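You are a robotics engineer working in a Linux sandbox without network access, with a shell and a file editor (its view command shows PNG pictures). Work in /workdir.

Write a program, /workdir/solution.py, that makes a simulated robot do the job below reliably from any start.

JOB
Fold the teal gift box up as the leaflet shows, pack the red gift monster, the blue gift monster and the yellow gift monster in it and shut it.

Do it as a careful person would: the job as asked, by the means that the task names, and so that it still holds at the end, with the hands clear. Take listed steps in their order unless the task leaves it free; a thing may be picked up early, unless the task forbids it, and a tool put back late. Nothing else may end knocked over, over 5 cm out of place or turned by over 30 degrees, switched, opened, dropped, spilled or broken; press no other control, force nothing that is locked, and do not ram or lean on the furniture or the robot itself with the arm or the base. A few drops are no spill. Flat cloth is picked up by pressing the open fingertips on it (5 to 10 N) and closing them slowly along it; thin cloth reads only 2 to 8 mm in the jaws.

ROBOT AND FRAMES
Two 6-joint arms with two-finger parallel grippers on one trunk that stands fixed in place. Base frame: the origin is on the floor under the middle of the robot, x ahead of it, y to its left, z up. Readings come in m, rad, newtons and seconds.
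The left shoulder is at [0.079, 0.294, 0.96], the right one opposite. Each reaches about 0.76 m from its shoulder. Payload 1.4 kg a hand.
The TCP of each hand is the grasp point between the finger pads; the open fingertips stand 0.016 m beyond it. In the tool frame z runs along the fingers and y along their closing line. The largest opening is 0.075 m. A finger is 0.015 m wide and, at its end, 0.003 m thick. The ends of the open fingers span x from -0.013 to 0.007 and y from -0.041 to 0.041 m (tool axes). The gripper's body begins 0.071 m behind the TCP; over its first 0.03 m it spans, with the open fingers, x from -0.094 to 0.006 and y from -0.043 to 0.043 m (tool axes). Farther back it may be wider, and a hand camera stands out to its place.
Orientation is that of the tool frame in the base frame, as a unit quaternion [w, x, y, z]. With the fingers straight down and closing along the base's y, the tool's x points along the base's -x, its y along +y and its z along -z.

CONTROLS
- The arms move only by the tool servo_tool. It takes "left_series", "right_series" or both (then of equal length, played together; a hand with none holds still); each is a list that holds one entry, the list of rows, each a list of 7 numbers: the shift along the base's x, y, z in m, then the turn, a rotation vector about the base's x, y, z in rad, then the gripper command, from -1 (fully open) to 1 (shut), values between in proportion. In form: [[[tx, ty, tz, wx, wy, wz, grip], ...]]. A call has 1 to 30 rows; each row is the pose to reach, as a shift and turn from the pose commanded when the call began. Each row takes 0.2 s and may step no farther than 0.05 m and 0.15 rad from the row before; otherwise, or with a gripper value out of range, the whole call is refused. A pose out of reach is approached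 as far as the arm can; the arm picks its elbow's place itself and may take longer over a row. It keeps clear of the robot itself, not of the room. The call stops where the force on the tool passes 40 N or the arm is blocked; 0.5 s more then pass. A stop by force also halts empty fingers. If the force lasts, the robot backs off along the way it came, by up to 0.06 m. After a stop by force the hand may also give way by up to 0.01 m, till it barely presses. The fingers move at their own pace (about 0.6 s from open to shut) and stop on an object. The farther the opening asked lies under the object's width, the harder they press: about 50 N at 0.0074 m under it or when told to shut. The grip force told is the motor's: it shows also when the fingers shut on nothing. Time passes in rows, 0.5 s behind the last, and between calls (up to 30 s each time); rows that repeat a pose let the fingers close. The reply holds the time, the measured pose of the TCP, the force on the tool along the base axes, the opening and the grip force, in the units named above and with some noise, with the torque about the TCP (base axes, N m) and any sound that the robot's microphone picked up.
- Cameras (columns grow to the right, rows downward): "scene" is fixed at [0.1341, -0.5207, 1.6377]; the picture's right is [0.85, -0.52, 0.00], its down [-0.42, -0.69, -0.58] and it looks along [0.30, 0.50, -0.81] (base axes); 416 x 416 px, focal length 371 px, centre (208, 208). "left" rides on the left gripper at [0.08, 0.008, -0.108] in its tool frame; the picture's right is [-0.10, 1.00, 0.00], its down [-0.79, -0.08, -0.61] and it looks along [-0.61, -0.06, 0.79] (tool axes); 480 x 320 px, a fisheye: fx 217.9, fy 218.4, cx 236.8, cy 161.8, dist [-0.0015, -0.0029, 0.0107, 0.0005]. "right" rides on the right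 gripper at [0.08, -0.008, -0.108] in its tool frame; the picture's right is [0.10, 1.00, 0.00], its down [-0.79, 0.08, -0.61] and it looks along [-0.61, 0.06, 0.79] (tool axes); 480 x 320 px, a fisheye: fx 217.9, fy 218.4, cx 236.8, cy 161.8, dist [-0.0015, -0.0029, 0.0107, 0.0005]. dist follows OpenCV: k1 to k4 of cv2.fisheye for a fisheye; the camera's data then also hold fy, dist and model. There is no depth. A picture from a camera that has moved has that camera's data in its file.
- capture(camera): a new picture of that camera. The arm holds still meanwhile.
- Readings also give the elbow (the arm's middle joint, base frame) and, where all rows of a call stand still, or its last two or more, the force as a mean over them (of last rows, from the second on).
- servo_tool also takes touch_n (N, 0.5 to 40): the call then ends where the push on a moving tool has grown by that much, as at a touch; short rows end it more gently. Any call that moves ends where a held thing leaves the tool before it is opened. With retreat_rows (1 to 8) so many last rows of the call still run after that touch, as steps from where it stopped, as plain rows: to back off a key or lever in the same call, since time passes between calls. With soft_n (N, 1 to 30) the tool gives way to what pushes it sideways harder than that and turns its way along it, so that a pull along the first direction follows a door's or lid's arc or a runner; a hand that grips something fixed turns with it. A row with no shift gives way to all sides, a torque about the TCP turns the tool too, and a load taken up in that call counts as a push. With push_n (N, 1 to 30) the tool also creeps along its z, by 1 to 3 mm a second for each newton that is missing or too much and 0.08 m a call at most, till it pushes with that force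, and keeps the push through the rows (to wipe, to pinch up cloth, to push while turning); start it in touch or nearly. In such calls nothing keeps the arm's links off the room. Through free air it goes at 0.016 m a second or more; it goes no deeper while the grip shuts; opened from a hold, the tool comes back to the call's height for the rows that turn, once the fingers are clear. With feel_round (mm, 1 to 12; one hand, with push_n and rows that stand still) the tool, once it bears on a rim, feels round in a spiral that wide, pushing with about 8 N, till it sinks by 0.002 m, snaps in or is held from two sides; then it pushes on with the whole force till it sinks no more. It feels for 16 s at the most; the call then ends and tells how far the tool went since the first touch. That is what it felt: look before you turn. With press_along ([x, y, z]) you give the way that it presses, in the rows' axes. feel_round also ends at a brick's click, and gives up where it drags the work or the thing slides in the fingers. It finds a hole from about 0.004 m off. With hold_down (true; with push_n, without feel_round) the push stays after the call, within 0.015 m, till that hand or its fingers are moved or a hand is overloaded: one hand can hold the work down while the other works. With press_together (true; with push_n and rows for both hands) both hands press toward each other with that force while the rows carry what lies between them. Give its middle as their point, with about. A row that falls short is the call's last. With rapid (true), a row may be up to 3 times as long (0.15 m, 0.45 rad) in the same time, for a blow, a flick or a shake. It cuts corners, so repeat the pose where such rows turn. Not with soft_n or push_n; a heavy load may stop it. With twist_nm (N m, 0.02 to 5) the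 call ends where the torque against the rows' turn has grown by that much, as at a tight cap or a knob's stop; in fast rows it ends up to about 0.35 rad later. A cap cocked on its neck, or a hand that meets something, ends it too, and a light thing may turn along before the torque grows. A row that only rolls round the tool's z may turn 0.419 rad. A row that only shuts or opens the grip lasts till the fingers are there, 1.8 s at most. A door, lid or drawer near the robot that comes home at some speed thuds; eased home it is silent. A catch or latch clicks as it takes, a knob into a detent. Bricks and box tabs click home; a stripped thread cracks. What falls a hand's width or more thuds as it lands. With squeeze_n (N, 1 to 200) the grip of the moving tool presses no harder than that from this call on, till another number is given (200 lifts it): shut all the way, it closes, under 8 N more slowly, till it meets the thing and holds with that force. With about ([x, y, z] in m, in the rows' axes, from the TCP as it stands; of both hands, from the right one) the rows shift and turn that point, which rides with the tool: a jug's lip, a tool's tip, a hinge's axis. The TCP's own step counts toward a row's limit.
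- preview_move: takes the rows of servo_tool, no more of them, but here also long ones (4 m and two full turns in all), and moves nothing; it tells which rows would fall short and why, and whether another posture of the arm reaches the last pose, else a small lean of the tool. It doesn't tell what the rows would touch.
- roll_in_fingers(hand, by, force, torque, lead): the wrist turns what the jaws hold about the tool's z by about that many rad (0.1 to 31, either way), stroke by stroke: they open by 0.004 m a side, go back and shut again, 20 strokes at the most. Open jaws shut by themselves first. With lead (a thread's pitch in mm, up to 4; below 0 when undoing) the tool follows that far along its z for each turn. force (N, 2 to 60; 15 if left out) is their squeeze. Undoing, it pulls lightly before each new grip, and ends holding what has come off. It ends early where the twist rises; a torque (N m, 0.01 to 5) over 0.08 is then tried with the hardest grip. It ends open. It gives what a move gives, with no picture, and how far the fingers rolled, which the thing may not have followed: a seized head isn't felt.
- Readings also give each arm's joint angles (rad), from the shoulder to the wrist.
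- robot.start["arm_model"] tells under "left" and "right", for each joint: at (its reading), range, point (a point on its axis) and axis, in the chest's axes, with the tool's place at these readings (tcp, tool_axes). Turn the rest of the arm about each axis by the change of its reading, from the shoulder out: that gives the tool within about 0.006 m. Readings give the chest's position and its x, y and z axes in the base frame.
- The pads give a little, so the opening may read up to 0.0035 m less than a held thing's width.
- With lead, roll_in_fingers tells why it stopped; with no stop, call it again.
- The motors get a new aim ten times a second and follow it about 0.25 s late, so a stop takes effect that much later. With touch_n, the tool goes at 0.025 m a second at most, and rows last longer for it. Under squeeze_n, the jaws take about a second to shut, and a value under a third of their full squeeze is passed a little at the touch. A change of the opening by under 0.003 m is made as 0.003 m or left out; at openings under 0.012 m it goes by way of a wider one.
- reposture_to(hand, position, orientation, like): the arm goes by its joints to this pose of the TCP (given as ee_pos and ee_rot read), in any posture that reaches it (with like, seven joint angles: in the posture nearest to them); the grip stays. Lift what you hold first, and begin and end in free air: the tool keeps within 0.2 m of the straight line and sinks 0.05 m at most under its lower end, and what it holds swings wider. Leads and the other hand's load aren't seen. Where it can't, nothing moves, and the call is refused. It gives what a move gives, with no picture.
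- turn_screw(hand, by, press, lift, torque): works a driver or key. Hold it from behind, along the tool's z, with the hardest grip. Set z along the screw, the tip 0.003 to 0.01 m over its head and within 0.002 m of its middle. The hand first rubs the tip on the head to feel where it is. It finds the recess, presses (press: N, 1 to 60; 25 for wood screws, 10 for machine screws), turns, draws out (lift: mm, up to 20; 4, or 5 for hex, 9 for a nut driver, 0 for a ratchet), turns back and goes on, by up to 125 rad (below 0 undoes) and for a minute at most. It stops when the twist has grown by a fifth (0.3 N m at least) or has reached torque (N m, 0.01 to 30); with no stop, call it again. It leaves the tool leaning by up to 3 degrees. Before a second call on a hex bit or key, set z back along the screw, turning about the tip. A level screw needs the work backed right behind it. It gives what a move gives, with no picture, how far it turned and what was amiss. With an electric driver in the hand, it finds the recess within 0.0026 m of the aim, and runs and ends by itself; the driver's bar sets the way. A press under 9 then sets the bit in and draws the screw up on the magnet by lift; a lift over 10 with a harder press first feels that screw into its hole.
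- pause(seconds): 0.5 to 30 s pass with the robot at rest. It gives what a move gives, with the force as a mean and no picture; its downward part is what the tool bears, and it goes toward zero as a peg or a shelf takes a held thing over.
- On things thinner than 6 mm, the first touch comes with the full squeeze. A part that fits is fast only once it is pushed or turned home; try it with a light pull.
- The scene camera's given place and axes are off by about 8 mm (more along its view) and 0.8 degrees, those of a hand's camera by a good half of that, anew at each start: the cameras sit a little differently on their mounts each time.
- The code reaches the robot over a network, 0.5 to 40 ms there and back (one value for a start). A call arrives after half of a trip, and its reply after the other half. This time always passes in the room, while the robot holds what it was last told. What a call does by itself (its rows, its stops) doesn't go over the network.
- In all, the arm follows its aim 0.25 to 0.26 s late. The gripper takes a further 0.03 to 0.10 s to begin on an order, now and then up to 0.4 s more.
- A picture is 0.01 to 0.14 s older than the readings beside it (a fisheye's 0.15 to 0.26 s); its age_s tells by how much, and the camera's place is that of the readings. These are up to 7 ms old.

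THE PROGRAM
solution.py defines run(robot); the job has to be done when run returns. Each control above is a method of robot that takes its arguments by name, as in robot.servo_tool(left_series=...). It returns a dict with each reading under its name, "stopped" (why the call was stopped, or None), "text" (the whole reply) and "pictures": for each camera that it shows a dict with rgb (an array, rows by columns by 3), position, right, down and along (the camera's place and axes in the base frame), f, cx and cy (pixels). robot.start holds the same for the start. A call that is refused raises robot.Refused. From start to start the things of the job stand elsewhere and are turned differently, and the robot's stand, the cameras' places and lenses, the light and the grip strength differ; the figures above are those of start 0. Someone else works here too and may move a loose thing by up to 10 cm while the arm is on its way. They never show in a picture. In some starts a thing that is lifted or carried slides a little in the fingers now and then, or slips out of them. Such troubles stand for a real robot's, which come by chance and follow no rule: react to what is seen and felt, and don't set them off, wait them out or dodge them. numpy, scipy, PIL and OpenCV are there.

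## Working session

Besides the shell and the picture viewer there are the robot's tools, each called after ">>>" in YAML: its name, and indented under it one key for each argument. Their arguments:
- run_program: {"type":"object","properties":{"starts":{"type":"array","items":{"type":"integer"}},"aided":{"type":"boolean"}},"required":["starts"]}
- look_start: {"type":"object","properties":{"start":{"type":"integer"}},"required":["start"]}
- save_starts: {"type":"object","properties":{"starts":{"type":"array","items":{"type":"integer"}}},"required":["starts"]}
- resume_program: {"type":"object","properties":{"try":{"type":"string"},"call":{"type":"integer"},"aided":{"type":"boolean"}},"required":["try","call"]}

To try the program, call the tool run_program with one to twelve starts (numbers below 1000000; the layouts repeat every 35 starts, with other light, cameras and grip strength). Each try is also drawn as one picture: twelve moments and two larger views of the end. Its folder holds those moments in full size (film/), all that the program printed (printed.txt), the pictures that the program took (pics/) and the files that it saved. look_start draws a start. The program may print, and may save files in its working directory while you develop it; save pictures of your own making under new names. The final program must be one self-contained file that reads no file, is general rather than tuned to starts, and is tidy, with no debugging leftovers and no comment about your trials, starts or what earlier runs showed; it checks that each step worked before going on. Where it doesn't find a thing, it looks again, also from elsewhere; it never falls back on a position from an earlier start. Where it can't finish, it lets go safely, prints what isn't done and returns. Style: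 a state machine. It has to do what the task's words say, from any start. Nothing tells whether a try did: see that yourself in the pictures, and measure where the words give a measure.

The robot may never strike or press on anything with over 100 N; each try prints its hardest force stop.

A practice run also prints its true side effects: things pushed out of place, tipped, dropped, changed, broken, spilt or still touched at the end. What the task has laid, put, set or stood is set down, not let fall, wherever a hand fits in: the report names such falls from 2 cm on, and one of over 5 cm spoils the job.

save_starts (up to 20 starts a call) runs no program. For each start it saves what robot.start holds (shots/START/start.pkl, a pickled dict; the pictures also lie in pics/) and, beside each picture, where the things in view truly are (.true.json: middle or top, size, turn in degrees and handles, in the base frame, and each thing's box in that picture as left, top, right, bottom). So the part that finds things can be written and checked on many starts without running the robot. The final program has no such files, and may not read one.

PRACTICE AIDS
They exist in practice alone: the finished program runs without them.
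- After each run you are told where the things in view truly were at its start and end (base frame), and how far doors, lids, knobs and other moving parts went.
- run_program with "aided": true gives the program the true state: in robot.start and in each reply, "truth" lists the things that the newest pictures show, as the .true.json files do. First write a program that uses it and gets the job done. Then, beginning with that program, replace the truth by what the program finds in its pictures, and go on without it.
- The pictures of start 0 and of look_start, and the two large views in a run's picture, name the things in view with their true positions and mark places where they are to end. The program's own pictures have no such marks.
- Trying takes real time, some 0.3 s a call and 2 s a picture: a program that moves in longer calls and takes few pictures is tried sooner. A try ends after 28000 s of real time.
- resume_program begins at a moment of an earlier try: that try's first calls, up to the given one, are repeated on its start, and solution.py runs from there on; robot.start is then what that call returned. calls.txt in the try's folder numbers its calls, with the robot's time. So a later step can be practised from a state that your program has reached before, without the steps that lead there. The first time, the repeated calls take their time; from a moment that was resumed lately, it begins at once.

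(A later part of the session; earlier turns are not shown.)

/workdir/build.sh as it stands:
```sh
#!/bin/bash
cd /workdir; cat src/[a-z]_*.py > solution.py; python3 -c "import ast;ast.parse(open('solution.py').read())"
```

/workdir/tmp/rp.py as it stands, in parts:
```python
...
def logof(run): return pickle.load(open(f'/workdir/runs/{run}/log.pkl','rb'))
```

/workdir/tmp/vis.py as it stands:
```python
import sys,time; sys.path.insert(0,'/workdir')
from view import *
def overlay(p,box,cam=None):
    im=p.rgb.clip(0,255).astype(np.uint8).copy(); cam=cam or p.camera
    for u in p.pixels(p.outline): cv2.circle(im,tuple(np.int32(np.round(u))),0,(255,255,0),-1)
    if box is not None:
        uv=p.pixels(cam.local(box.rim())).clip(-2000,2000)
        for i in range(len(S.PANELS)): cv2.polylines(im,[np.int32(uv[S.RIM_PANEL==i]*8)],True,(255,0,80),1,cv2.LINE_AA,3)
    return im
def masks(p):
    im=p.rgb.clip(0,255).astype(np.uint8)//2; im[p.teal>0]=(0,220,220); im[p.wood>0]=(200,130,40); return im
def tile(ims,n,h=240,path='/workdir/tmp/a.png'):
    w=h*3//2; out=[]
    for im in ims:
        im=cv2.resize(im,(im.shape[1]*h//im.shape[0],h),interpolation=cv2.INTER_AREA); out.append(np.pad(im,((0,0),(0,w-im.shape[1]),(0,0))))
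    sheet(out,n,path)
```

```bash
cd /workdir; cat src/z_dev.py; sed -n 278,292p src/g_job.py; cat dry.py; cat tmp/t.py; cat tmp/layouts.py; cat tmp/rp.py; cat o.sh; cat view.py
```

```text
# ---------------------------------------------------------------- development harness
import glob, os, pickle, sys, traceback
np.set_printoptions(precision=3, suppress=True, linewidth=220)
AB = {n: ''.join(w[0] for w in n.split()).upper() if ' ' in n else n.upper() for n in CREASES}


class Tap:
    """Counts and logs calls, and keeps the truth."""
    def __init__(s, robot):
        s.robot = robot; s.Refused = robot.Refused; s.start = robot.start; s.n = 0; s.truth = {}; s.log = []; s.looks = []; s.job = None; s.tag = ''
        s.last = robot.start; s.note(robot.start)
    def note(s, r):
        for t in r.get('truth') or []:
            n = t['name'].replace('teal gift box', '').strip()
            if n == 'gift monster': n += str(sum(k.startswith(n) and v['n'] == s.n for k, v in s.truth.items()))
            s.truth[n] = dict(t, n=s.n)
    def __getattr__(s, name):
        if name.startswith('__'): raise AttributeError(name)
        def call(**k):
            r = getattr(s.robot, name)(**k); s.n += 1; s.note(r)
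            if 'left_ee_pos' in r: s.last = r
            odd = {x: r[x] for x in r if not x.startswith(('left_', 'right_', 'chest', 'left joints', 'right joints')) and x not in ('stopped', 'text', 'time', 'pictures', 'truth', 'taken')}
            if r['stopped'] or odd: print('   ODD', s.n, r['stopped'], odd)
            arms = {a.name: dict(goal=a.goal.copy(), sent=a.sent_q.copy(), offset=a.offset.copy(), reach=a.reach.copy(), push=a.push.copy(), sense=a.sense.copy()) for a in s.job.arms} if s.job else {}
            s.log.append(dict(n=s.n, call=name, tag=s.tag, r={x: v for x, v in s.last.items() if x not in ('pictures', 'truth', 'arm_model')}, pics=r.get('pictures'), truth=dict(s.truth), arms=arms))
            return r
        return call
    def box(s):
        t = s.truth['']
        return Box(t['centre'][0] * 1000, t['centre'][1] * 1000, t['yaw'], {n: s.truth[n]['now'] for n in CREASES if n in s.truth})
    def state(s):
        if '' not in s.truth: return ''
        b = s.truth['']
        return f"box {np.round(np.array(b['centre'])*1000).astype(int)} {b['yaw']:.0f} t{b['tilt']}{'' if b['n']==s.n else '?'} " + ' '.join(f"{AB[n]}={s.truth[n]['now']:.0f}{'' if s.truth[n]['n']==s.n else '?'}" for n in CREASES if n in s.truth and abs(s.truth[n]['now']) > 1.6)


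def rep(job, tag, *arms, F=None):
    t = job.robot; F = F or job.box.frame; out = []
    for a in arms:
        f = a.force(a.sent_q - a.q - a.sense * a.friction(a.q))
        r = lambda v: ' '.join(f'{x:.0f}' for x in v)
        out.append(f"{a.name[0].upper()} tip({r(F.local(a.pose()((0,0,16))))}) err({r(-a.error() @ F.R)}) F({r(f @ F.R)}) g{a.opening:.1f}")
    print(f'{t.n:3d} {tag}:', ' '.join(out), '|', t.state())


def note(job, tag, box, pictures):
    t = job.robot
    t.looks.append(dict(n=t.n, tag=tag, box=(box.place, box.angles), before=(job.box.place, job.box.angles), hoped=(job.hoped.place, job.hoped.angles), loose=set(job.loose),
                        cams=[(p.eye.name, p.camera.R, p.camera.p) for p in pictures]))
    if tag == 'calibrated':
        for e in job.eyes: print('   ', np.round(e.error * np.repeat([1e3, 1, 1e3], [6, 3, 3]), 1))
        print('    chi', [[round(p.chi) for p in ps] for b, ps in job.sightings])
    if '' not in t.truth: return print(f'{t.n:3d} {tag.upper()}', box.place, round(getattr(box, 'right', 0)), round(getattr(box, 'wrong', 0)), ' '.join(f'{AB[n]}={a:.0f}' for n, a in box.angles.items() if abs(a) > 3))
    T = t.box()
    bad = ' '.join(f"{AB[n]}:{box.angles[n]:.0f}/{T.angles[n]:.0f}" for n in CREASES if n in t.truth and t.truth[n]['n'] > t.n - 3 and abs(box.angles[n] - T.angles[n]) > 4)
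    print(f'{t.n:3d} {tag.upper()}', np.round(wrap(box.place - T.place), 1), round(getattr(box, 'right', 0)), round(getattr(box, 'wrong', 0)), bad, '|', t.state() if tag == 'look' else '')


def run(robot):
    import time
    sys.stdout = open('out.txt', 'w', buffering=1); t0 = time.time()
    tap = Tap(robot); st = int(os.getcwd().split('start')[-1].split('_')[0])
    if robot.start.get('time', 0) > 0:
        best = None
        for f in sorted(glob.glob(f'/workdir/runs/*start{st}/ck_*.pkl')):
            d = abs(float(f.split('_')[-1][:-4]) - robot.start['time'])
            if best is None or d <= best[0] + 1e-6: best = d, f
        print('resume', best)
        job, state, tap.n, truth = load_obj(best[1]); tap.truth = truth | tap.truth; job.robot = tap
        state = NEXT or state
    else:
        job, state = Job(tap), Job.FIRST
    tap.job = job; job.st = st; tries = {}
    try:
        while state[0] != 'done' and state[0] not in STOP:
            key = tap.tag = ' '.join(str(x) for x in state); tries[key] = tries.get(key, 0) + 1
            if state[0] != 'inspect':
                print(f'== {key} after call {tap.n} t={tap.last.get("time")}')
                if tries[key] > TRIES + (state[0] == 'slide'): break
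            try:
                state = job.step(*state)
            except Halt as e:
                print('   HALT', tap.n, e)
                if state[0] == 'inspect': break
                job.back_off(); state = 'inspect',
            if not job.sightings or KEEP:
                job.robot = None; save_obj((job, state, tap.n, tap.truth), f'ck_{tap.n}_{tap.last["time"]:.2f}.pkl'); job.robot = tap
        print(f'== END {state} after call {tap.n} t={tap.last.get("time")} real={time.time() - t0:.0f} cpu={time.process_time():.0f}', tap.state())
    except Exception:
        print(traceback.format_exc()[-700:]); print(tap.n, tap.state())
    finally:
        pickle.dump(tap.log, open('log.pkl', 'wb')); pickle.dump(tap.looks, open('looks.pkl', 'wb'))


TRIES, KEEP = 2, False


class _P(pickle.Pickler):
    def persistent_id(s, o): return o.__name__ if isinstance(o, type) and globals().get(o.__name__) is o and o.__name__ != 'Rotation' else None
class _U(pickle.Unpickler):
    def persistent_load(s, n): return globals()[n]
def save_obj(o, f):
    with open(f, 'wb') as h: _P(h).dump(o)
def load_obj(f): return _U(open(f, 'rb')).load()
        tilt, pitch = {(-1, -1): (10, 8), (-1, 1): (15, 8 + 8 * self.lean), (1, -1): (12 + 14 * self.lean, 8), (1, 1): (22 + 6 * self.lean, 33 + 10 * self.lean)}[s, end]
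        start, flank, spot = self.box.angles[side], -26 if end < 0 else 7, ((-s * 25, 0), aim(s * 35, 15 + 20 * self.lean * (s < 0)))

        def at(angle, lean, gap, off=0, high=0, force=0, near=0, **k):
            B, F = self.box.frame, self.box.bent({side: lean}).panel(ear, angle)
            t = np.interp(angle, (25, 65, 140, 175), (38, 35, 35, 38) if end < 0 else (40, 35, 35, 38))
            gap = min(gap, t * sin(max(90, angle)) + np.interp(angle, (115, 150, 175), (26, 7, 0)))
            p = F((s * (89 + 46), end * (71 + t), -8 * max(0, cos(angle))))
            push = force * 44 / t * F.R[:, 2] @ B.R * (angle < 100, 1, 0)
            ways = [Way(B, B.local(p) + (s * off, -end * near, high), aim(-s * tilt, a), gap, s, push, (flank, 0, -4), **k)
                    for a in np.arange(min(pitch, angle / 7.5) if end < 0 else pitch, -20, -2)]
            return next((way for way in ways if not meets_trunk(way.tool(), 8)), ways[-1])
        out = 14 - 58 * sin(min(0, self.box.angles[ear]))
        B = self.ready({other: self.hover(*spot), arm: at(0, start, 30, out, 50, near=18)})
        self.expect({ear: 92})
"""Dry run of the whole machine: ideal arms, every step works."""
import sys,os,io,contextlib; sys.path[:0]=['/workdir','/workdir/tmp']
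from view import *
from layouts import layout
from scipy.spatial import cKDTree
from functools import lru_cache
def skin(P,d=9):
    h=ConvexHull(P); out=[]
    for a,b,c in P[h.simplices]:
        n=int(max(S.norm(a-b),S.norm(a-c),S.norm(b-c))/d)+1
        out+=[a+(b-a)*i/n+(c-a)*j/n for i in range(n+1) for j in range(n+1-i)]
    out=np.array(out); return out[np.unique(np.round(out/6),axis=0,return_index=True)[1]]
@lru_cache(None)
def hand_pts(g): return np.vstack([skin(p) for p in hand_parts(g)])
def flat(poly):
    p=np.array(poly,np.float32); G=np.stack(np.meshgrid(*[np.linspace(a,b,int((b-a)/6)+2) for a,b in zip(p.min(0),p.max(0))]),-1).reshape(-1,2)
    G=G[[cv2.pointPolygonTest(p,(float(x),float(y)),True)>-0.5 for x,y in G]]; return np.c_[G,np.full(len(G),1.5)]
FL={n:flat(p[3]) for n,p in S.PANELS.items()}
EDGE={0:335,7:325,9:155,15:180,23:240,26:110,33:240,6:250,17:250,27:250}
class Fake:
    Refused=Exception
    def __init__(s,n): s.start=start(n); s.frames=[]; s.rows=0; s.near={}
    def capture(s,**k): return {}
    def state(s): return ''
def table_of(n):
    l=layout(n); T=S.Table.__new__(S.Table); T.tray=np.r_[l['tray'].mean(0),l['yaw']+90]; T.edge=EDGE.get(n,min(190,S.Box(*l['box']).rim()[:,0].min()-5)); T.leaflet=T.edge+570; T.wall=l['tray'][:,1].max()+770
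    return T
def dry(n,first=None,box=None,setup=None,until=None,check=True,jitter=(0,0,0)):
    f=Fake(n); job=S.Job(f); l=layout(n); f.job=job; job.box=job.hoped=box or S.Box(*l['box']); job.table=table_of(n); job.left.room=job.table.wall-110
    job.sightings=[] if first else [[job.box]]; f.transit=False; f.state='start'; job.clicks=2; f.M=l['M'].copy(); f.log=[]
    def near(k,d):
        if d<f.near.get(k,(1e9,))[0]: f.near[k]=(round(d),f.state,f.frames[-1][0] if f.frames else '')
    def send(rows):
        for a,p in rows[-1].items(): a.sent_q=p[0]; a.sent=a.chain.pose(p[0]); a.q=a.goal.copy(); a.before=a.q; a.opening=max(a.gap,2)
        f.rows+=len(rows)+2.5; job.reply=f.start|dict(stopped=None,right_finger_force=12); return len(rows)
    def rep(tag,*a,**k): f.frames.append((tag,[(a.pose(),a.gap) for a in job.arms],job.box,[a.chain.links(a.q)[1][[1,2,3,4,5]] for a in job.arms],f.state))
    def plans(paths,old=job.plans):
        st=old(paths)
        if not check: return st
        tree=cKDTree(np.vstack([f.transit.panel(k)(p) for k,p in FL.items()])) if f.transit else None
        for i,step in enumerate(st):
            H=[(a.pose(step[a][0]),step[a][3]) if a in step else (a.pose(a.goal),a.gap) for a in job.arms]; P=[F(hand_pts(round(g/15)*15)) for F,g in H]
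            if S.norm(H[0][0].p-H[1][0].p)<300: near('hands',cKDTree(P[0][::2]).query(P[1][::2],distance_upper_bound=60)[0].min())
            for a,p in zip(job.arms,P):
                if a not in step: continue
                if tree and i>0: near('box '+f.state.split()[0]+f.kind,tree.query(p,distance_upper_bound=40)[0].min())
                if not f.state.startswith('pack') and len(f.M): near('toy',(S.norm((np.abs(p[:,None]-f.M)-(15,15,8)).clip(0))-10).min())
                near('leaflet',job.table.leaflet-(p[:,0]-0.3*(p[:,2]-740)).max()); near('wall',job.table.wall-max(p[:,1].max(),a.chain.links(step[a][0])[1][:,1].max()+50))
        return st
    def look():
        f.transit=job.hoped; f.kind='>'; job.to_lookout(job.LOOKOUTS[0]); f.transit=False; job.box=job.hoped; job.loose=set(); rep('look')
    def ready(paths):
        f.transit=job.box; f.kind='<'; job.move(paths); f.transit=False; rep('last'); return job.box.frame
    job.send,job.plans,job.rep,job.look,job.ready=send,plans,rep,look,ready
    job.capture=lambda *a,**k: []; job.sight_blank=lambda p: rep('sight'); S.calibrate=lambda *a: None; job.note=lambda *a: None
    for a in job.arms: a.observe=lambda l: None
    if setup: setup(job)
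    state=first or ('inspect',)
    for _ in range(70):
        if state[0] in ('done',until): break
        if state[0]!='inspect': f.state=' '.join(str(np.round(x) if not isinstance(x,str) else x) for x in state); f.log.append(f.state)
        try:
            was=state; state=job.step(*state)
            if was[0]=='slide' and S.norm(S.wrap(job.hoped.place-was[1]))<1: job.hoped=job.hoped.moved(job.hoped.place+jitter)
            if was[0]=='pack': f.M=f.M[:0]
        except S.Halt as e:
            f.log.append(f'FAIL {f.state} after {f.frames[-1][0]}: {e}')
            if job.hoped is job.box or was[0]=='inspect': break
            for a in job.arms: a.read(f.start); a.anchor()
            state='inspect',
    return f
def report(f,n=''):
    print(n,round(f.rows*0.2),[x[6:] for x in f.log if x.startswith('slide')],*[x for x in f.log if x.startswith('FAIL')],{k:v for k,v in f.near.items() if v[0]<(8 if k[:3]=='box' else 20)})
def showf(f,pick,views=((0,15),(90,10),(0,89)),per=1,links=False,**kw):
    ims=[]
    for tag,h,b,lk,st in f.frames:
        if pick(st,tag): ims+=[draw(solids(b,h,lk if links else ()),b.frame,*v,text=st+' '+tag,**kw) for v in views]
    sheet(ims,len(views)*per)
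if __name__=='__main__':
    for n in map(int,sys.argv[1:]): report(dry(n),n)
import sys,time; sys.path.insert(0,'/workdir')
from dry import *
from collections import Counter
E9={f'{h} {e} ear':92 for h in ('left','right') for e in ('front','back')}|{'left side':88,'right side':88}
F9=E9|{'front wall':90,'wall top':82,'inner wall':97}; W9=F9|{'left lid wing':94,'right lid wing':94}
def mk(n,ang,lat):
    j=S.Job(Fake(n)); j.robot=None; j.table=j.left.table=j.right.table=table_of(n); j.latched=lat; j.box=j.hoped=S.Box(400,150,-85,ang); j.to_lookout(j.LOOKOUTS[0]); return j
if __name__=='__main__':
  for n in map(int,sys.argv[1:]):
    out=[]
    for ang,lat in (({},False),(E9,False),(F9,True),(W9,True)):
        j=mk(n,ang,lat); t=time.time(); S.WHY.clear()
        try: p=j.best_place().round().astype(int).tolist()
        except S.Halt: p=Counter((s,w[:30]) for s,w in S.WHY).most_common(3)
        out.append(f'{p} {time.time()-t:.0f}s')
    print(n,j.table.edge.__round__(),*out,flush=True)
import sys; sys.path.insert(0,'/workdir')
from dev import *
WALL=[745,720,735,700,785,770,750,680,845,830,720,745,705,635,810,645,765,670,820,800,745,800,690,680,645,770,730,820,825,695,710,730,790,720,770]
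def layout(s):
    T=truth(s); M=np.array([t['centre'] for k,t in T.items() if t['name']=='gift monster'])*1000
    yaw=[t['yaw'] for t in T.values() if t['name']=='gift monster'][0]; c=M.mean(0)[:2]; a=np.radians(yaw); u=np.array([np.cos(a),np.sin(a)]); v=np.array([-u[1],u[0]])
    b=T['teal gift box']
    return dict(tray=np.array([c+i*55*u+j*125*v for i,j in ((1,1),(1,-1),(-1,-1),(-1,1))]),yaw=yaw,box=(b['centre'][0]*1000,b['centre'][1]*1000,b['yaw']),M=M,wall=WALL[s])
if __name__=='__main__':
  for s in range(35):
    l=layout(s); P=l['tray']; E=np.vstack([np.linspace(P[i],P[i-1],30) for i in range(4)])
    f=lambda x0: (E[abs(E[:,0]-x0)<110,1].max() if (abs(E[:,0]-x0)<110).any() else -300)+95
    print(s,'wall',l['wall'],'trayL',round(P[:,1].max()),'gap',round(l['wall']-P[:,1].max()),'ymin',[round(f(x)) for x in (360,420,470)],'box',np.round(l['box']).astype(int).tolist(),'far',round(np.hypot(l['M'][:,0]-60,l['M'][:,1]+300).max()))
"""Load a run's checkpoint."""
from vis import *
import glob
def ck(run,n=-1):
    f=sorted(glob.glob(f'/workdir/runs/{run}/ck_*.pkl'),key=lambda f:int(f.split('ck_')[1].split('_')[0]))[n]
    return S.load_obj(f)[0]
def logof(run): return pickle.load(open(f'/workdir/runs/{run}/log.pkl','rb'))
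#!/bin/sh
cat /workdir/runs/$(ls /workdir/runs | tail -1)/out.txt | sed 's/FW=[89].*IW=[0-9?]* //; s/LS=.*LBE=[0-9?]* //; s/RS=.*RBE=[0-9?]* *//' | tail -${1:-20}
"""Kinematic dry run and drawing."""
import sys,pickle,importlib.util,os,numpy as np,cv2
from scipy.spatial import ConvexHull
def load(path='/workdir/solution.py'):
    sp=importlib.util.spec_from_file_location('sol',path); m=importlib.util.module_from_spec(sp); sp.loader.exec_module(m); return m
S=load()
def boxpts(x,y,z): return np.array([(a,b,c) for a in x for b in y for c in z],float)
def hand_parts(gap):
    P=[]
    for s in (1,-1):
        g=gap/2
        P.append(np.array([(x,s*(g+y),16) for x in (-6,7) for y in (0,2.5)]+[(x,s*(g+y),-20) for x in (-42,7) for y in (0,11)],float))
        P.append(np.array([(x,s*(g+y),-20) for x in (-42,7) for y in (0,11)]+[(7,s*(g+y),-62) for y in (0,22)]+[(-94,s*(g+y),-60) for y in (0,10)]+[(x,s*(g+y),-71) for x in (-94,7) for y in (0,14)],float))
    P.append(boxpts((-94,6),(-45,45),(-71,-90))); P.append(boxpts((-75,-13),(-31,31),(-90,-190)))
    P.append(boxpts((70,96),(-18,18),(-102,-128))); P.append(boxpts((-10,75),(-6,6),(-117,-129)))
    return P
def solids(box,hands,links=()):
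    out=[]
    if box is not None:
        for n,(par,piv,o,poly) in S.PANELS.items():
            F=box.panel(n); p=np.array(poly,float)
            out.append((F(np.r_[np.c_[p,0*p[:,0]],np.c_[p,0*p[:,0]+3]]),(40,170,170),n))
    for (F,gap),col in zip(hands,((200,90,90),(90,90,210))):
        for p in hand_parts(gap): out.append((F(p),col,'hand'))
    for pts in links:
        for a,b in zip(pts,pts[1:]):
            c=boxpts((-22,22),(-22,22),(-22,22)); out.append((np.r_[a+c,b+c],(210,210,210),'link'))
    return out
def draw(sol,F,az,el,centre=(0,30,60),scale=1.0,size=(420,330),text=''):
    """Orthographic z-buffer drawing in frame F, seen from azimuth az (0 = from the box front) and elevation el."""
    V=S.rot(z=az)@S.rot(x=-el); right,fwd,up=V.T
    W,H=size; im=np.full((H,W,3),250,np.uint8); zb=np.full((H,W),1e9); ids=np.zeros((H,W),int); k=0
    sol=[(F(boxpts((-400,400),(-400,400),(-10,-0.2))),(235,215,180),'t')]+sol
    for pts,col,_ in sol:
        p=F.local(pts)-centre; q=np.c_[W/2+scale*p@right,H/2-scale*p@up,p@fwd*scale]
        h=ConvexHull(q)
        for tri,eq in zip(h.simplices,h.equations):
            if eq[2]>-1e-3: continue
            m=np.zeros((H,W),np.uint8); cv2.fillConvexPoly(m,np.round(q[tri,:2]*16).astype(np.int32),1,shift=4)
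            yy,xx=np.nonzero(m); z=np.clip(-(eq[0]*xx+eq[1]*yy+eq[3])/eq[2],q[tri,2].min(),q[tri,2].max()); ok=z<zb[yy,xx]; yy,xx=yy[ok],xx[ok]
            zb[yy,xx]=z[ok]; im[yy,xx]=np.array(col)*(0.72+0.28*(eq[:3]@[-0.4,-0.6,-0.7])); ids[yy,xx]=k
        k+=1
    e=(ids!=np.roll(ids,1,0))|(ids!=np.roll(ids,1,1)); im[e]=im[e]*0.55
    cv2.putText(im,text,(3,13),0,0.42,(0,0,0),1); return im
def sheet(ims,n,path='/workdir/tmp/a.png'):
    while len(ims)%n: ims.append(ims[0]*0+255)
    cv2.imwrite(path,np.vstack([np.hstack(ims[i:i+n]) for i in range(0,len(ims),n)])[...,::-1])
def start(s): return pickle.load(open(f'/workdir/shots/{s%35}/start.pkl','rb'))
def logbox(l):
    t=l['truth']['']; return S.Box(t['centre'][0]*1000,t['centre'][1]*1000,t['yaw'],{n:l['truth'][n]['now'] for n in S.CREASES if n in l['truth']})
def show(run,calls,views=((0,15),(90,10),(0,89)),per=1,**kw):
    log=pickle.load(open(f'/workdir/runs/{run}/log.pkl','rb')); st=start(13); arms=[S.Arm(n,st) for n in ('left','right')]; ims=[]
    for l in log:
        if l['n'] not in calls: continue
        for a in arms: a.read(l['r']); a.offset=l['arms'][a.name]['offset']; a.reach=l['arms'][a.name]['reach']
        b=logbox(l); sol=solids(b,[(a.pose(),a.opening) for a in arms])
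        ims+=[draw(sol,b.frame,*v,text=f"{l['n']} {l['tag']}",**kw) for v in views]
    sheet(ims,len(views)*per)
```

```bash
cd /workdir; sh build.sh; python3 -c "import solution"
```

```text
(no output)
```

>>> run_program:
  starts: [13]
  aided: true

```text
start 13: the program ran to its end; ended at 107 s after 84 calls; force stops 1, the hardest at 40 N; side effects: none; picture: runs/072_start13/film.png
truly, at the start (base frame, m): teal gift box middle [0.441, 0.059, 0.741], turned -70.0 degrees; gift monster middle [0.573, -0.158, 0.76], turned -166.0 degrees; teal gift box inside top [0.442, 0.059, 0.743], turned -70.0 degrees; gift monster middle [0.593, -0.237, 0.759], turned -166.0 degrees; gift monster middle [0.613, -0.314, 0.76], turned -166.0 degrees; teal gift box inner wall middle [0.296, 0.005, 0.741], turned to -0.0 degrees (shut 90.0, open 0.0); teal gift box wall top middle [0.322, 0.015, 0.741], turned to -0.0 degrees (shut 90.0, open 0.0); teal gift box left front ear middle [0.308, 0.131, 0.741], turned to -0.0 degrees (shut 90.0, open 0.0); teal gift box front wall middle [0.348, 0.025, 0.741], turned to -0.0 degrees (shut 90.0, open 0.0); teal gift box right front ear middle [0.386, -0.082, 0.741], turned to -0.0 degrees (shut 90.0, open 0.0); teal gift box left side middle [0.401, 0.165, 0.741], turned to 0.0 degrees (shut 90.0, open 0.0); teal gift box right side middle [0.48, -0.048, 0.741], turned to 0.0 degrees (shut 90.0, open 0.0); gift tray middle [0.593, -0.236, 0.745], turned -166.0 degrees; teal gift box left back ear middle [0.494, 0.199, 0.741], turned to 0.0 degrees (shut 90.0, open 0.0); teal gift box back wall middle [0.533, 0.093, 0.741], turned to -0.0 degrees (shut 90.0, open 0.0); teal gift box right back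 ear middle [0.572, -0.014, 0.741], turned to 0.0 degrees (shut 90.0, open 0.0)
truly, at the end (base frame, m): teal gift box middle [0.427, 0.108, 0.742], turned -84.0 degrees; gift monster middle [0.573, -0.158, 0.76], turned -166.0 degrees; teal gift box inside top [0.428, 0.108, 0.743], turned -84.0 degrees; gift monster middle [0.593, -0.237, 0.759], turned -166.0 degrees; gift monster middle [0.613, -0.314, 0.76], turned -166.0 degrees; teal gift box right side middle [0.438, -0.005, 0.742], turned to 0.1 degrees (shut 90.0, open 0.0); teal gift box right front ear middle [0.339, -0.015, 0.742], turned to 0.1 degrees (shut 90.0, open 0.0); teal gift box left side middle [0.415, 0.221, 0.742], turned to 1.0 degrees (shut 90.0, open 0.0); teal gift box right back ear middle [0.536, 0.005, 0.742], turned to 0.4 degrees (shut 90.0, open 0.0); teal gift box left front ear middle [0.316, 0.211, 0.742], turned to 0.1 degrees (shut 90.0, open 0.0); teal gift box left back ear middle [0.513, 0.231, 0.742], turned to 0.1 degrees (shut 90.0, open 0.0); teal gift box front wall middle [0.328, 0.098, 0.742], turned to 0.0 degrees (shut 90.0, open 0.0); teal gift box wall top middle [0.301, 0.095, 0.742], turned to -0.0 degrees (shut 90.0, open 0.0); teal gift box inner wall middle [0.273, 0.092, 0.742], turned to -0.0 degrees (shut 90.0, open 0.0); teal gift box back wall middle [0.525, 0.118, 0.742], turned to -0.0 degrees (shut 90.0, open 0.0); teal gift box left lid wing middle [0.61, 0.23, 0.742], turned to 0.0 degrees (shut 90.0, open 0.0)
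truly, parts that move: teal gift box inner wall turns from 90 (shut) to 0 (open) degrees: -0 at the start, -0 to -0 on the way, -0 at the end; teal gift box wall top turns from 90 (shut) to 0 (open) degrees: -0 at the start, -0 to -0 on the way, -0 at the end; teal gift box left front ear turns from 90 (shut) to 0 (open) degrees: -0 at the start, -0 to 0.1 on the way, 0.1 at the end; teal gift box front wall turns from 90 (shut) to 0 (open) degrees: -0 at the start, -0 to 0.5 on the way, 0 at the end; teal gift box right front ear turns from 90 (shut) to 0 (open) degrees: -0 at the start, -0 to 0.1 on the way, 0.1 at the end; teal gift box left side turns from 90 (shut) to 0 (open) degrees: 0 at the start, 0 to 1.1 on the way, 1 at the end; teal gift box right side turns from 90 (shut) to 0 (open) degrees: 0 at the start, -0.3 to 0.3 on the way, 0.1 at the end; teal gift box left back ear turns from 90 (shut) to 0 (open) degrees: 0 at the start, 0 to 0.1 on the way, 0.1 at the end
```

```bash
cd /workdir; cat runs/072_start13/out.txt | cut -c1-230
```

```text
== survey after call 0 t=0.0
  0 SIGHT [-4.6 -4.5  0.8] 253014 57  | 
  4 SIGHT [-3.6 -7.   0.7] 214508 47  | 
  8 SIGHT [-1.6 -4.2  0.2] 160692 5426  | 
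 12 SIGHT [-0.6 -3.7  0.7] 168667 2284  | 
 16 SIGHT [-0.4 -5.5  0.3] 158167 1785  | 
table {'tray': array([ 590., -245.,  -75.]), 'edge': np.int64(160), 'wall': np.int64(655), 'leaflet': np.int64(860)}
 19 LOOK [-9.5 -3.9  0.5] 131345 0  | box [441  59 741] -70 t0 
== slide after call 19 t=22.5
 22 READY [-10.7   0.8   0.4] 52405 8  | 
 23 touch: L tip(2 16 7) err(-3 -3 4) F(1 0 -3) g74.9 | box [441  59 741] -70 t0 
 24 down: L tip(3 15 6) err(-2 -4 3) F(0 1 -10) g74.9 | box [441  59 741] -70 t0 
 28 LOOK [-5.  -2.2 -0. ] 139791 0  | box [431  96 741] -74 t0 
== slide after call 28 t=35.5
 31 READY [-7.8  1.5  0.5] 53097 14  | 
 32 touch: L tip(5 18 7) err(1 -4 4) F(0 1 -0) g74.9 | box [431  96 741] -74 t0 
 33 down: L tip(5 17 6) err(0 -4 3) F(-0 1 -10) g74.9 | box [431  96 741] -74 t0 
 37 LOOK [-5.  -1.5  0. ] 135761 15  | box [426 115 741] -76 t0 
== study after call 37 t=46.9
 40 SIGHT [-6.1 -2.6 -0.6] 74522 50  | 
 43 SIGHT [-4.9 -2.3  0.4] 126492 0  | 
 46 SIGHT [-6.9 -2.4  0.3] 125098 0  | 
 49 SIGHT [-7.5 -3.2 -0. ] 99716 0  | 
 52 SIGHT [-1.5 -0.4  0. ] 44676 279  | 
    [ -8.6  -2.   11.    7.4  -3.8 -15.4   2.6  -2.   -8.4  -9.    1.4  -1.6]
    [-18.    7.4   6.5   4.6 -35.9  26.8  -0.5   1.7   4.3  -0.8   0.3   1. ]
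    [ 0.   0.   0.   0.   0.   0.  -7.   4.8 -1.4  7.5 -3.4 -2. ]
    chi [[10, 7, 0], [2, 1, 0], [8, 1, 0], [4, 3, 0], [4, 0, 0], [5, 3], [1, 2], [7, 2], [2, 2], [7, 1]]
 52 CALIBRATED [-5.2  1.2  0.4] 0 0  | 
 55 LOOK [-10.7   0.5   0.6] 127994 20  | box [426 115 741] -76 t0 
== raise_sides after call 55 t=67.1
 58 READY [-6.6  1.9  0.8] 105051 189  | 
 59 push: L tip(-98 -3 6) err(3 -3 2) F(7 1 -4) g74.9 R tip(119 -7 0) err(-1 -7 -3) F(-1 1 -20) g0.0 | box [426 116 742] -76 t0 
 61 in: L tip(-116 16 36) err(-18 18 -10) F(8 -2 0) g74.9 | box [439 111 742] -81 t0 
 62 grip: L tip(-99 1 47) err(-3 4 -0) F(3 1 -1) g0.0 | box [443 108 742] -82 t0 
   HALT 62 the left hand has missed the card
 68 LOOK [-7.7  2.4  0.4] 137935 69  | box [426  83 742] -84 t0 
== slide after call 68 t=88.2
 71 READY [-7.9  4.7  0.5] 54750 7  | 
 72 touch: L tip(3 10 6) err(0 -10 3) F(-0 1 -1) g74.9 | box [426  83 741] -84 t0 
 73 down: L tip(3 9 4) err(1 -10 1) F(-0 1 -10) g74.9 | box [426  83 741] -84 t0 
 77 LOOK [-5.8  1.9 -0.5] 138120 0  | box [427 108 742] -84 t0 
== raise_sides after call 77 t=99.5
   ODD 78 stopped in row 6 (right hand): the force on the tool passed its limit at 40 N (the readings are from after the stop); the commanded pose is now the measured one {'stops so far': '1, the hardest at 40 N', 'stopped in row 
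   HALT 78 the move was cut short (stopped in row 6 (right hand): the force on the tool passed its limit at 40 N (the readings are from after the stop); the commanded pose is now the measured one)
   ODD 79 None {'stops so far': '1, the hardest at 40 N'}
   ODD 80 None {'stops so far': '1, the hardest at 40 N'}
   ODD 81 None {'stops so far': '1, the hardest at 40 N'}
   ODD 82 None {'stops so far': '1, the hardest at 40 N'}
 84 LOOK [-4.3  3.  -0.1] 130870 3  | box [427 108 742] -84 t0 
== raise_sides after call 84 t=106.5
== END ('raise_sides',) after call 84 t=106.5 real=233 cpu=15 box [427 108 742] -84 t0 
```

View /workdir/runs/072_start13/film.png

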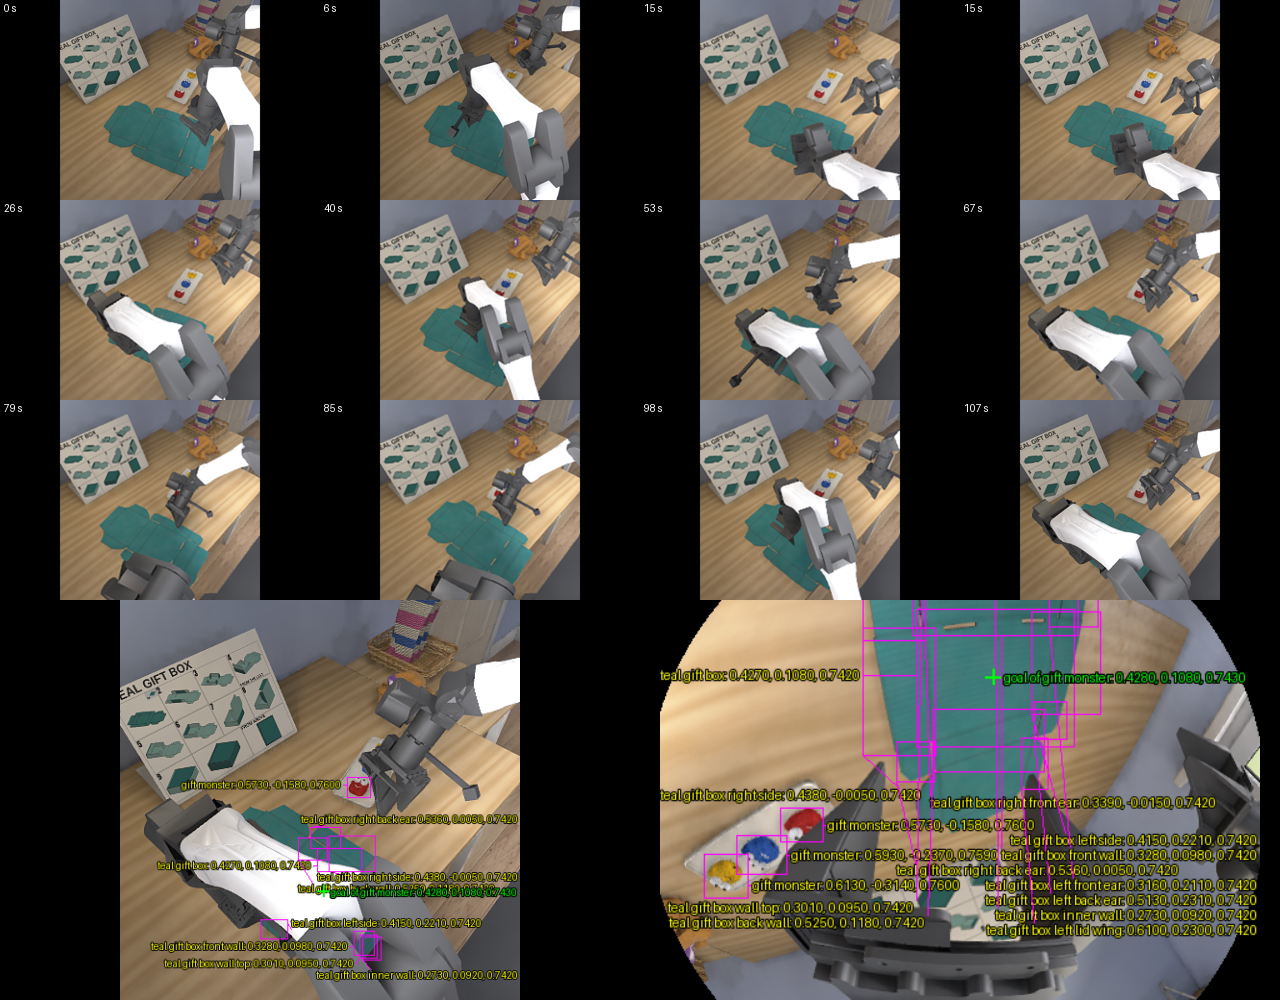

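```bash
cd /workdir; cat > tmp/a.py <<'E'
import sys; sys.path[:0]=['/workdir','/workdir/tmp']
from rp import *
np.set_printoptions(precision=3,suppress=True,linewidth=200)
L=logof('072_start13')
for l in L:
    if l['n'] in (55,56,58,59,60,61,62,75,76,77,78,79):
        r=l['r']; print(l['n'],l['call'],r['time'],np.round(np.array(r['left_ee_pos'])*1000),np.round(np.array(r['right_ee_pos'])*1000),r['left_wrist_force'],r['right_wrist_force'],np.array(r['right_joint angles'])[[0,1,3,4,5,6]], l['arms']['right']['goal'])
print([l['r']['text'] for l in L if l['n']==78][0])
E
python3 tmp/a.py; sed -n 78p runs/072_start13/calls.txt | cut -c1-600
```

```text
55 capture 67.1 [414. 255. 932.] [397. -19. 925.] [-2.8, -0.2, -1.6] [-2.3, -1.5, -1.1] [0.522 0.4   1.653 0.642 1.25  0.597] [0.517 0.4   1.648 0.649 1.25  0.597]
56 servo_tool 69.1 [388. 226. 781.] [442.  -2. 772.] [0.5, 0.1, 1.1] [-3.7, -1.1, 0.4] [0.497 0.899 1.457 0.442 1.164 0.335] [0.491 0.875 1.461 0.438 1.159 0.327]
58 capture 69.1 [388. 226. 781.] [442.  -2. 772.] [0.5, 0.1, 1.1] [-3.7, -1.1, 0.4] [0.497 0.899 1.457 0.442 1.164 0.335] [0.491 0.875 1.461 0.438 1.159 0.327]
59 servo_tool 72.2 [397. 208. 758.] [444.  -2. 752.] [-2.2, 6.8, 4.8] [-1.4, -2.7, 20.9] [0.485 0.96  1.438 0.407 1.129 0.325] [0.489 0.95  1.438 0.388 1.158 0.323]
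60 servo_tool 78.9 [397. 238. 783.] [445.  -5. 752.] [-4.5, 6.3, 2.2] [-0.2, -1.9, 21.9] [0.478 0.96  1.438 0.41  1.122 0.325] [0.489 0.95  1.438 0.388 1.158 0.323]
61 servo_tool 79.9 [404. 240. 784.] [446.  -6. 752.] [-5.0, 9.0, 3.5] [0.2, -4.2, 22.7] [0.475 0.96  1.438 0.412 1.122 0.325] [0.489 0.95  1.438 0.388 1.158 0.323]
62 servo_tool 82.4 [394. 221. 792.] [447.  -9. 752.] [-1.3, 0.0, 1.6] [0.1, -4.9, 22.0] [0.469 0.96  1.438 0.417 1.122 0.325] [0.489 0.95  1.438 0.388 1.158 0.323]
75 servo_tool 99.5 [403. 263. 932.] [350. -54. 848.] [-0.6, -0.2, -1.3] [-1.7, -1.7, 0.0] [0.55  0.471 1.808 0.658 1.353 0.56 ] [0.548 0.39  1.663 0.633 1.263 0.627]
76 capture 99.5 [403. 263. 932.] [350. -54. 848.] [-0.6, -0.2, -1.3] [-1.7, -1.7, 0.0] [0.55  0.471 1.808 0.658 1.353 0.56 ] [0.548 0.39  1.663 0.633 1.263 0.627]
77 capture 99.5 [403. 263. 932.] [350. -54. 848.] [-0.6, -0.2, -1.3] [-1.7, -1.7, 0.0] [0.55  0.471 1.808 0.658 1.353 0.56 ] [0.548 0.39  1.663 0.633 1.263 0.627]
78 servo_tool 101.5 [403. 234. 827.] [361. -59. 755.] [2.6, 0.1, -0.1] [2.9, -0.1, 4.2] [0.518 0.745 1.78  0.485 1.326 0.492] [0.494 0.768 1.676 0.263 1.22  0.492]
79 servo_tool 102.7 [401. 234. 839.] [361. -59. 755.] [0.9, -0.5, -0.2] [1.1, -0.1, 1.6] [0.518 0.745 1.78  0.487 1.328 0.492] [0.518 0.745 1.78  0.485 1.326 0.492]
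time: 101.5
left_ee_pos: [0.403, 0.234, 0.8267]
left_ee_rot: [-0.008, -0.056, 0.992, -0.114]
left_wrist_force: [2.6, 0.1, -0.1]
left_wrist_torque: [-0.04, -0.08, 0.12]
left_opening: 0.0749
left_finger_force: 0.1
left_joint angles: [0.061, 0.579, 0.0, 1.724, 0.826, 1.342, 0.175]
left_elbow: [0.224, 0.29, 1.1808]
right_ee_pos: [0.3611, -0.0591, 0.7551]
right_ee_rot: [-0.002, -0.021, 0.99, 0.138]
right_wrist_force: [2.9, -0.1, 4.2]
right_wrist_torque: [-0.01, 0.04, 0.0]
right_opening: 0.0
right_finger_force: 0.0
right_joint angles: [0.518, 0.745, 0.0, 1.78, 0.485, 1.326, 0.492]
right_elbow: [0.233, -0.2009, 1.1541]
left joints allow a turn about the tool's z of: [2.269, -1.92]
right joints allow a turn about the tool's z of: [1.571, -2.618]
chest position: [0.0001, -0.0, 0.96]
chest axes: [[1.0, -0.0002, 0.0001], [0.0002, 1.0, -0.0001], [-0.0001, 0.0001, 1.0]]
stops so far: 1, the hardest at 40 N
stopped in row 6 (right hand): the force on the tool passed its limit at 40 N (the readings are from after the stop); the commanded pose is now the measured one
78 101.5 s servo_tool
```

```bash
cd /workdir; grep -H -E " (push|in|grip|lifted|turned|under|level|both):" runs/0[0-6]*/out.txt | cut -c6-190 | head -70
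```

```text
018_start13/out.txt: 10 push: L tip(-101 -2 3) err(-0 -2 -0) F(7 0 -4) g74.9 R tip(121 -11 -1) err(1 -10 -4) F(1 0 -16) g0.0 | box [411 157 742] -81 t0 
018_start13/out.txt: 12 in: L tip(-105 0 41) err(-5 3 -3) F(2 -0 -0) g74.9 | box [412 157 750] -81 t5 LS=2 RS=5
018_start13/out.txt: 13 grip: L tip(-106 -1 42) err(-4 2 -1) F(2 1 -1) g2.0 | box [412 155 761] -81 t13 BW=3 LS=13 RS=12
018_start13/out.txt: 18 grip: L tip(-107 2 3) err(-1 2 -4) F(0 1 1) g2.0 R tip(95 -0 80) err(1 -0 -3) F(-0 -0 0) g0.0 | box [413 153 742] -82 t0 LS=25
018_start13/out.txt: 22 both: L tip(-87 -1 14) err(0 -1 -4) F(-1 -1 0) g2.0 R tip(87 -8 8) err(-1 -7 -16) F(1 -1 2) g0.0 | box [409 153 742] -83 t0 LS=92
020_start13/out.txt: 23 lifted: L tip(-98 -1 47) err(2 -1 -3) F(-2 -1 3) g2.0 | box [409 151 763] -82 t9 LS=46
021_start13/out.txt: 16 under: L tip(-106 1 101) err(-0 1 -4) F(-0 0 1) g2.0 R tip(100 -4 52) err(3 -3 -3) F(-2 1 -1) g50.2 | box [411 155 821] -82 t14 LS=-3
021_start13/out.txt: 17 level: L tip(-105 -5 57) err(0 -5 5) F(3 2 -2) g2.0 R tip(102 -3 69) err(4 -3 -9) F(-1 0 0) g50.2 | box [408 152 799] -81 t1 LS=15 RS=3
021_start13/out.txt: 18 grip: L tip(-103 -4 54) err(1 -4 -0) F(1 0 -2) g2.0 R tip(109 -5 50) err(-0 -5 -6) F(1 -0 1) g2.0 | box [407 151 789] -81 t2 LS=21 RS=28
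021_start13/out.txt: 19 both: L tip(-89 -0 17) err(-2 -0 -1) F(-0 -1 4) g2.0 R tip(88 -2 16) err(2 -1 -8) F(0 -1 5) g2.0 | box [412 156 744] -81 t1 LS=94 RS=96
032_start13/out.txt: 55 grip: L tip(-98 -4 12) err(2 -4 -2) F(-1 -0 -1) g2.0 | box [411 147 742] -82 t0 LS=69 LFE=94 LBE=87 RS=72 RFE=93 RBE=92
036_start13/out.txt: 63 level: L tip(-9 -79 58) err(-2 6 8) F(2 -1 -12) g74.9 R tip(28 28 3) err(1 -5 -0) F(-2 2 -17) g0.0 | box [410 148 741] -84 t0 FW=96 WT=14 IW=70 LS=77 LFE=119 LBE
041_start13/out.txt: 59 grip: L tip(-93 -19 12) err(-2 -4 -3) F(0 0 -0) g2.0 | box [409 148 741] -81 t0 LS=87 LFE=92 LBE=92 RS=85 RFE=93 RBE=92
042_start13/out.txt: 59 grip: L tip(-93 -19 19) err(-3 -4 4) F(0 -0 -3) g2.6 | box [413 150 742] -78 t1 LS=88 LFE=92 LBE=97 RS=85 RFE=93 RBE=91
043_start13/out.txt: 65 level: L tip(-21 -99 30) err(-13 -25 -15) F(0 -0 3) g74.6 R tip(28 31 3) err(0 -2 0) F(-2 2 -17) g0.0 | box [409 144 741] -83 t0 FW=23 LS=87 LFE=91 LBE=92 RS=84 
044_start13/out.txt: 66 level: L tip(-17 -96 33) err(-9 -22 -13) F(-0 -0 1) g74.6 R tip(27 30 3) err(-1 -3 -0) F(-1 1 -15) g0.0 | box [409 144 741] -83 t0 FW=26 LS=87 LFE=92 LBE=92 RS=8
045_start13/out.txt: 66 level: L tip(-16 -96 33) err(-9 -22 -13) F(-0 -0 2) g74.9 R tip(27 30 2) err(-0 -4 -1) F(-2 2 -17) g0.0 | box [409 144 741] -83 t0 FW=26 LS=87 LFE=91 LBE=92 RS=8
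046_start13/out.txt: 67 level: L tip(-7 -76 45) err(1 -3 -1) F(-0 -0 -6) g74.9 R tip(28 30 3) err(0 -3 -0) F(-3 2 -17) g0.0 | box [409 144 741] -83 t0 FW=91 WT=74 IW=35 LS=88 LFE=97 LBE
047_start13/out.txt: 67 level: L tip(-8 -75 44) err(0 -4 -2) F(-0 -0 -5) g74.9 R tip(26 32 3) err(-0 -3 -0) F(-2 2 -16) g0.0 | box [408 143 741] -83 t0 FW=91 WT=82 IW=26 LS=89 LFE=97 LB
048_start13/out.txt: 67 level: L tip(-6 -75 45) err(1 -2 -1) F(-0 -0 -5) g74.9 R tip(27 31 3) err(-0 -2 0) F(-2 2 -17) g0.0 | box [409 144 741] -83 t0 FW=91 WT=78 IW=31 LS=88 LFE=97 LBE
050_start13/out.txt: 85 grip: L tip(-92 4 23) err(-3 -4 -1) F(0 1 -1) g2.0 | box [409 145 742] -84 t0 FW=90 WT=83 IW=96 LS=90 LFE=90? LBE=91 RS=89 RFE=90 RBE=91
050_start13/out.txt: 89 grip: L tip(-104 191 54) err(2 -1 -7) F(-1 -1 0) g2.0 R tip(97 190 50) err(-1 -3 -10) F(0 0 0) g2.6 | box [402 141 742] -84 t0 FW=90? WT=83? IW=96 BW=22 LS=90 LF
051_start13/out.txt: 89 grip: L tip(-105 191 54) err(1 -1 -7) F(-1 -1 0) g2.0 R tip(97 190 51) err(-1 -2 -9) F(0 0 0) g2.0 | box [402 141 742] -84 t0 FW=90? WT=83 IW=96 BW=22 LS=90 LFE=
052_start13/out.txt: 89 grip: L tip(-106 190 54) err(1 -1 -6) F(-0 -0 0) g2.0 R tip(97 189 52) err(-1 -2 -8) F(0 0 0) g2.3 | box [403 141 742] -84 t0 FW=90? WT=83 IW=96 BW=23 LS=90 LFE=
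057_start13/out.txt:119 under: L tip(-4 230 76) err(-3 -5 -4) F(1 1 -0) g0.0 R tip(16 -69 22) err(-2 -3 -1) F(0 1 -0) g8.6 | box [388 100 767] -19 t18 FW=90 WT=81 IW=96? LF=65 LS=90 LFE
059_start13/out.txt:118 flap in: L tip(-9 224 89) err(1 -1 -4) F(-1 -1 2) g2.0 | box [402  38 746] -2 t3 FW=90 WT=81 IW=96? BW=27 LID=2 LF=118 LS=90 LFE=90? LBE=90 LLW=94 RS=92 RFE=90? 
060_start13/out.txt:153 in: L tip(-8 -9 58) err(-7 12 -14) F(0 -1 -2) g0.0 R tip(14 -53 68) err(4 8 7) F(-0 1 -1) g0.0 | box [393  35 741] -11 t0 FW=90 WT=81 IW=98 BW=11 LID=-3 LF=59? L
062_start13/out.txt:153 in: L tip(-16 221 32) err(-1 37 -40) F(-1 -1 0) g0.0 R tip(-15 135 58) err(-1 -7 -2) F(2 5 -2) g0.0 | box [ 465 -325  747] 14 t5 FW=90? WT=81 IW=98? BW=26 LID=16
063_start13/out.txt:155 in: L tip(-11 1 31) err(-24 15 -33) F(1 -4 -0) g0.0 R tip(23 -62 78) err(-11 17 22) F(2 3 -8) g8.6 | box [375   3 863] -23 t56 FW=90 WT=77 IW=103 BW=52 LF=60? LS
064_start13/out.txt:156 in: L tip(-5 201 49) err(-15 5 -17) F(0 -2 -2) g0.0 R tip(7 140 64) err(-0 12 10) F(0 -1 0) g0.0 | box [ 390 -187  741] 1 t0 FW=90? WT=80 IW=98 BW=40 LID=2 LF=60
065_start13/out.txt:155 in: L tip(-4 -45 67) err(-4 -1 -4) F(0 -3 -5) g0.0 R tip(7 -75 59) err(-1 8 5) F(0 0 0) g0.0 | box [399  65 741] -5 t0 FW=90 WT=81 IW=98 BW=90 LID=84 LF=48 LS=89
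066_start13/out.txt:155 in: L tip(-4 156 26) err(-17 1 -17) F(0 -1 -2) g69.6 R tip(6 52 67) err(-4 11 5) F(-0 -1 1) g0.0 | box [ 391 -142  741] 3 t0 FW=90 WT=81 IW=98 BW=40 LID=32 LF=59
067_start13/out.txt:156 in: L tip(-3 51 48) err(-2 1 5) F(5 -12 -20) g70.3 R tip(10 -69 63) err(-0 -5 1) F(2 11 -6) g0.0 | box [397  43 741] -7 t0 FW=90 WT=81 IW=98 BW=90 LID=72 LF=90 L
068_start13/out.txt:156 in: L tip(-3 56 47) err(-0 -7 3) F(2 -5 -17) g70.3 R tip(-0 -53 52) err(-5 -2 -7) F(-1 2 6) g0.0 | box [397  30 741] -7 t0 FW=90 WT=81 IW=98 BW=90 LID=70 LF=116 
```

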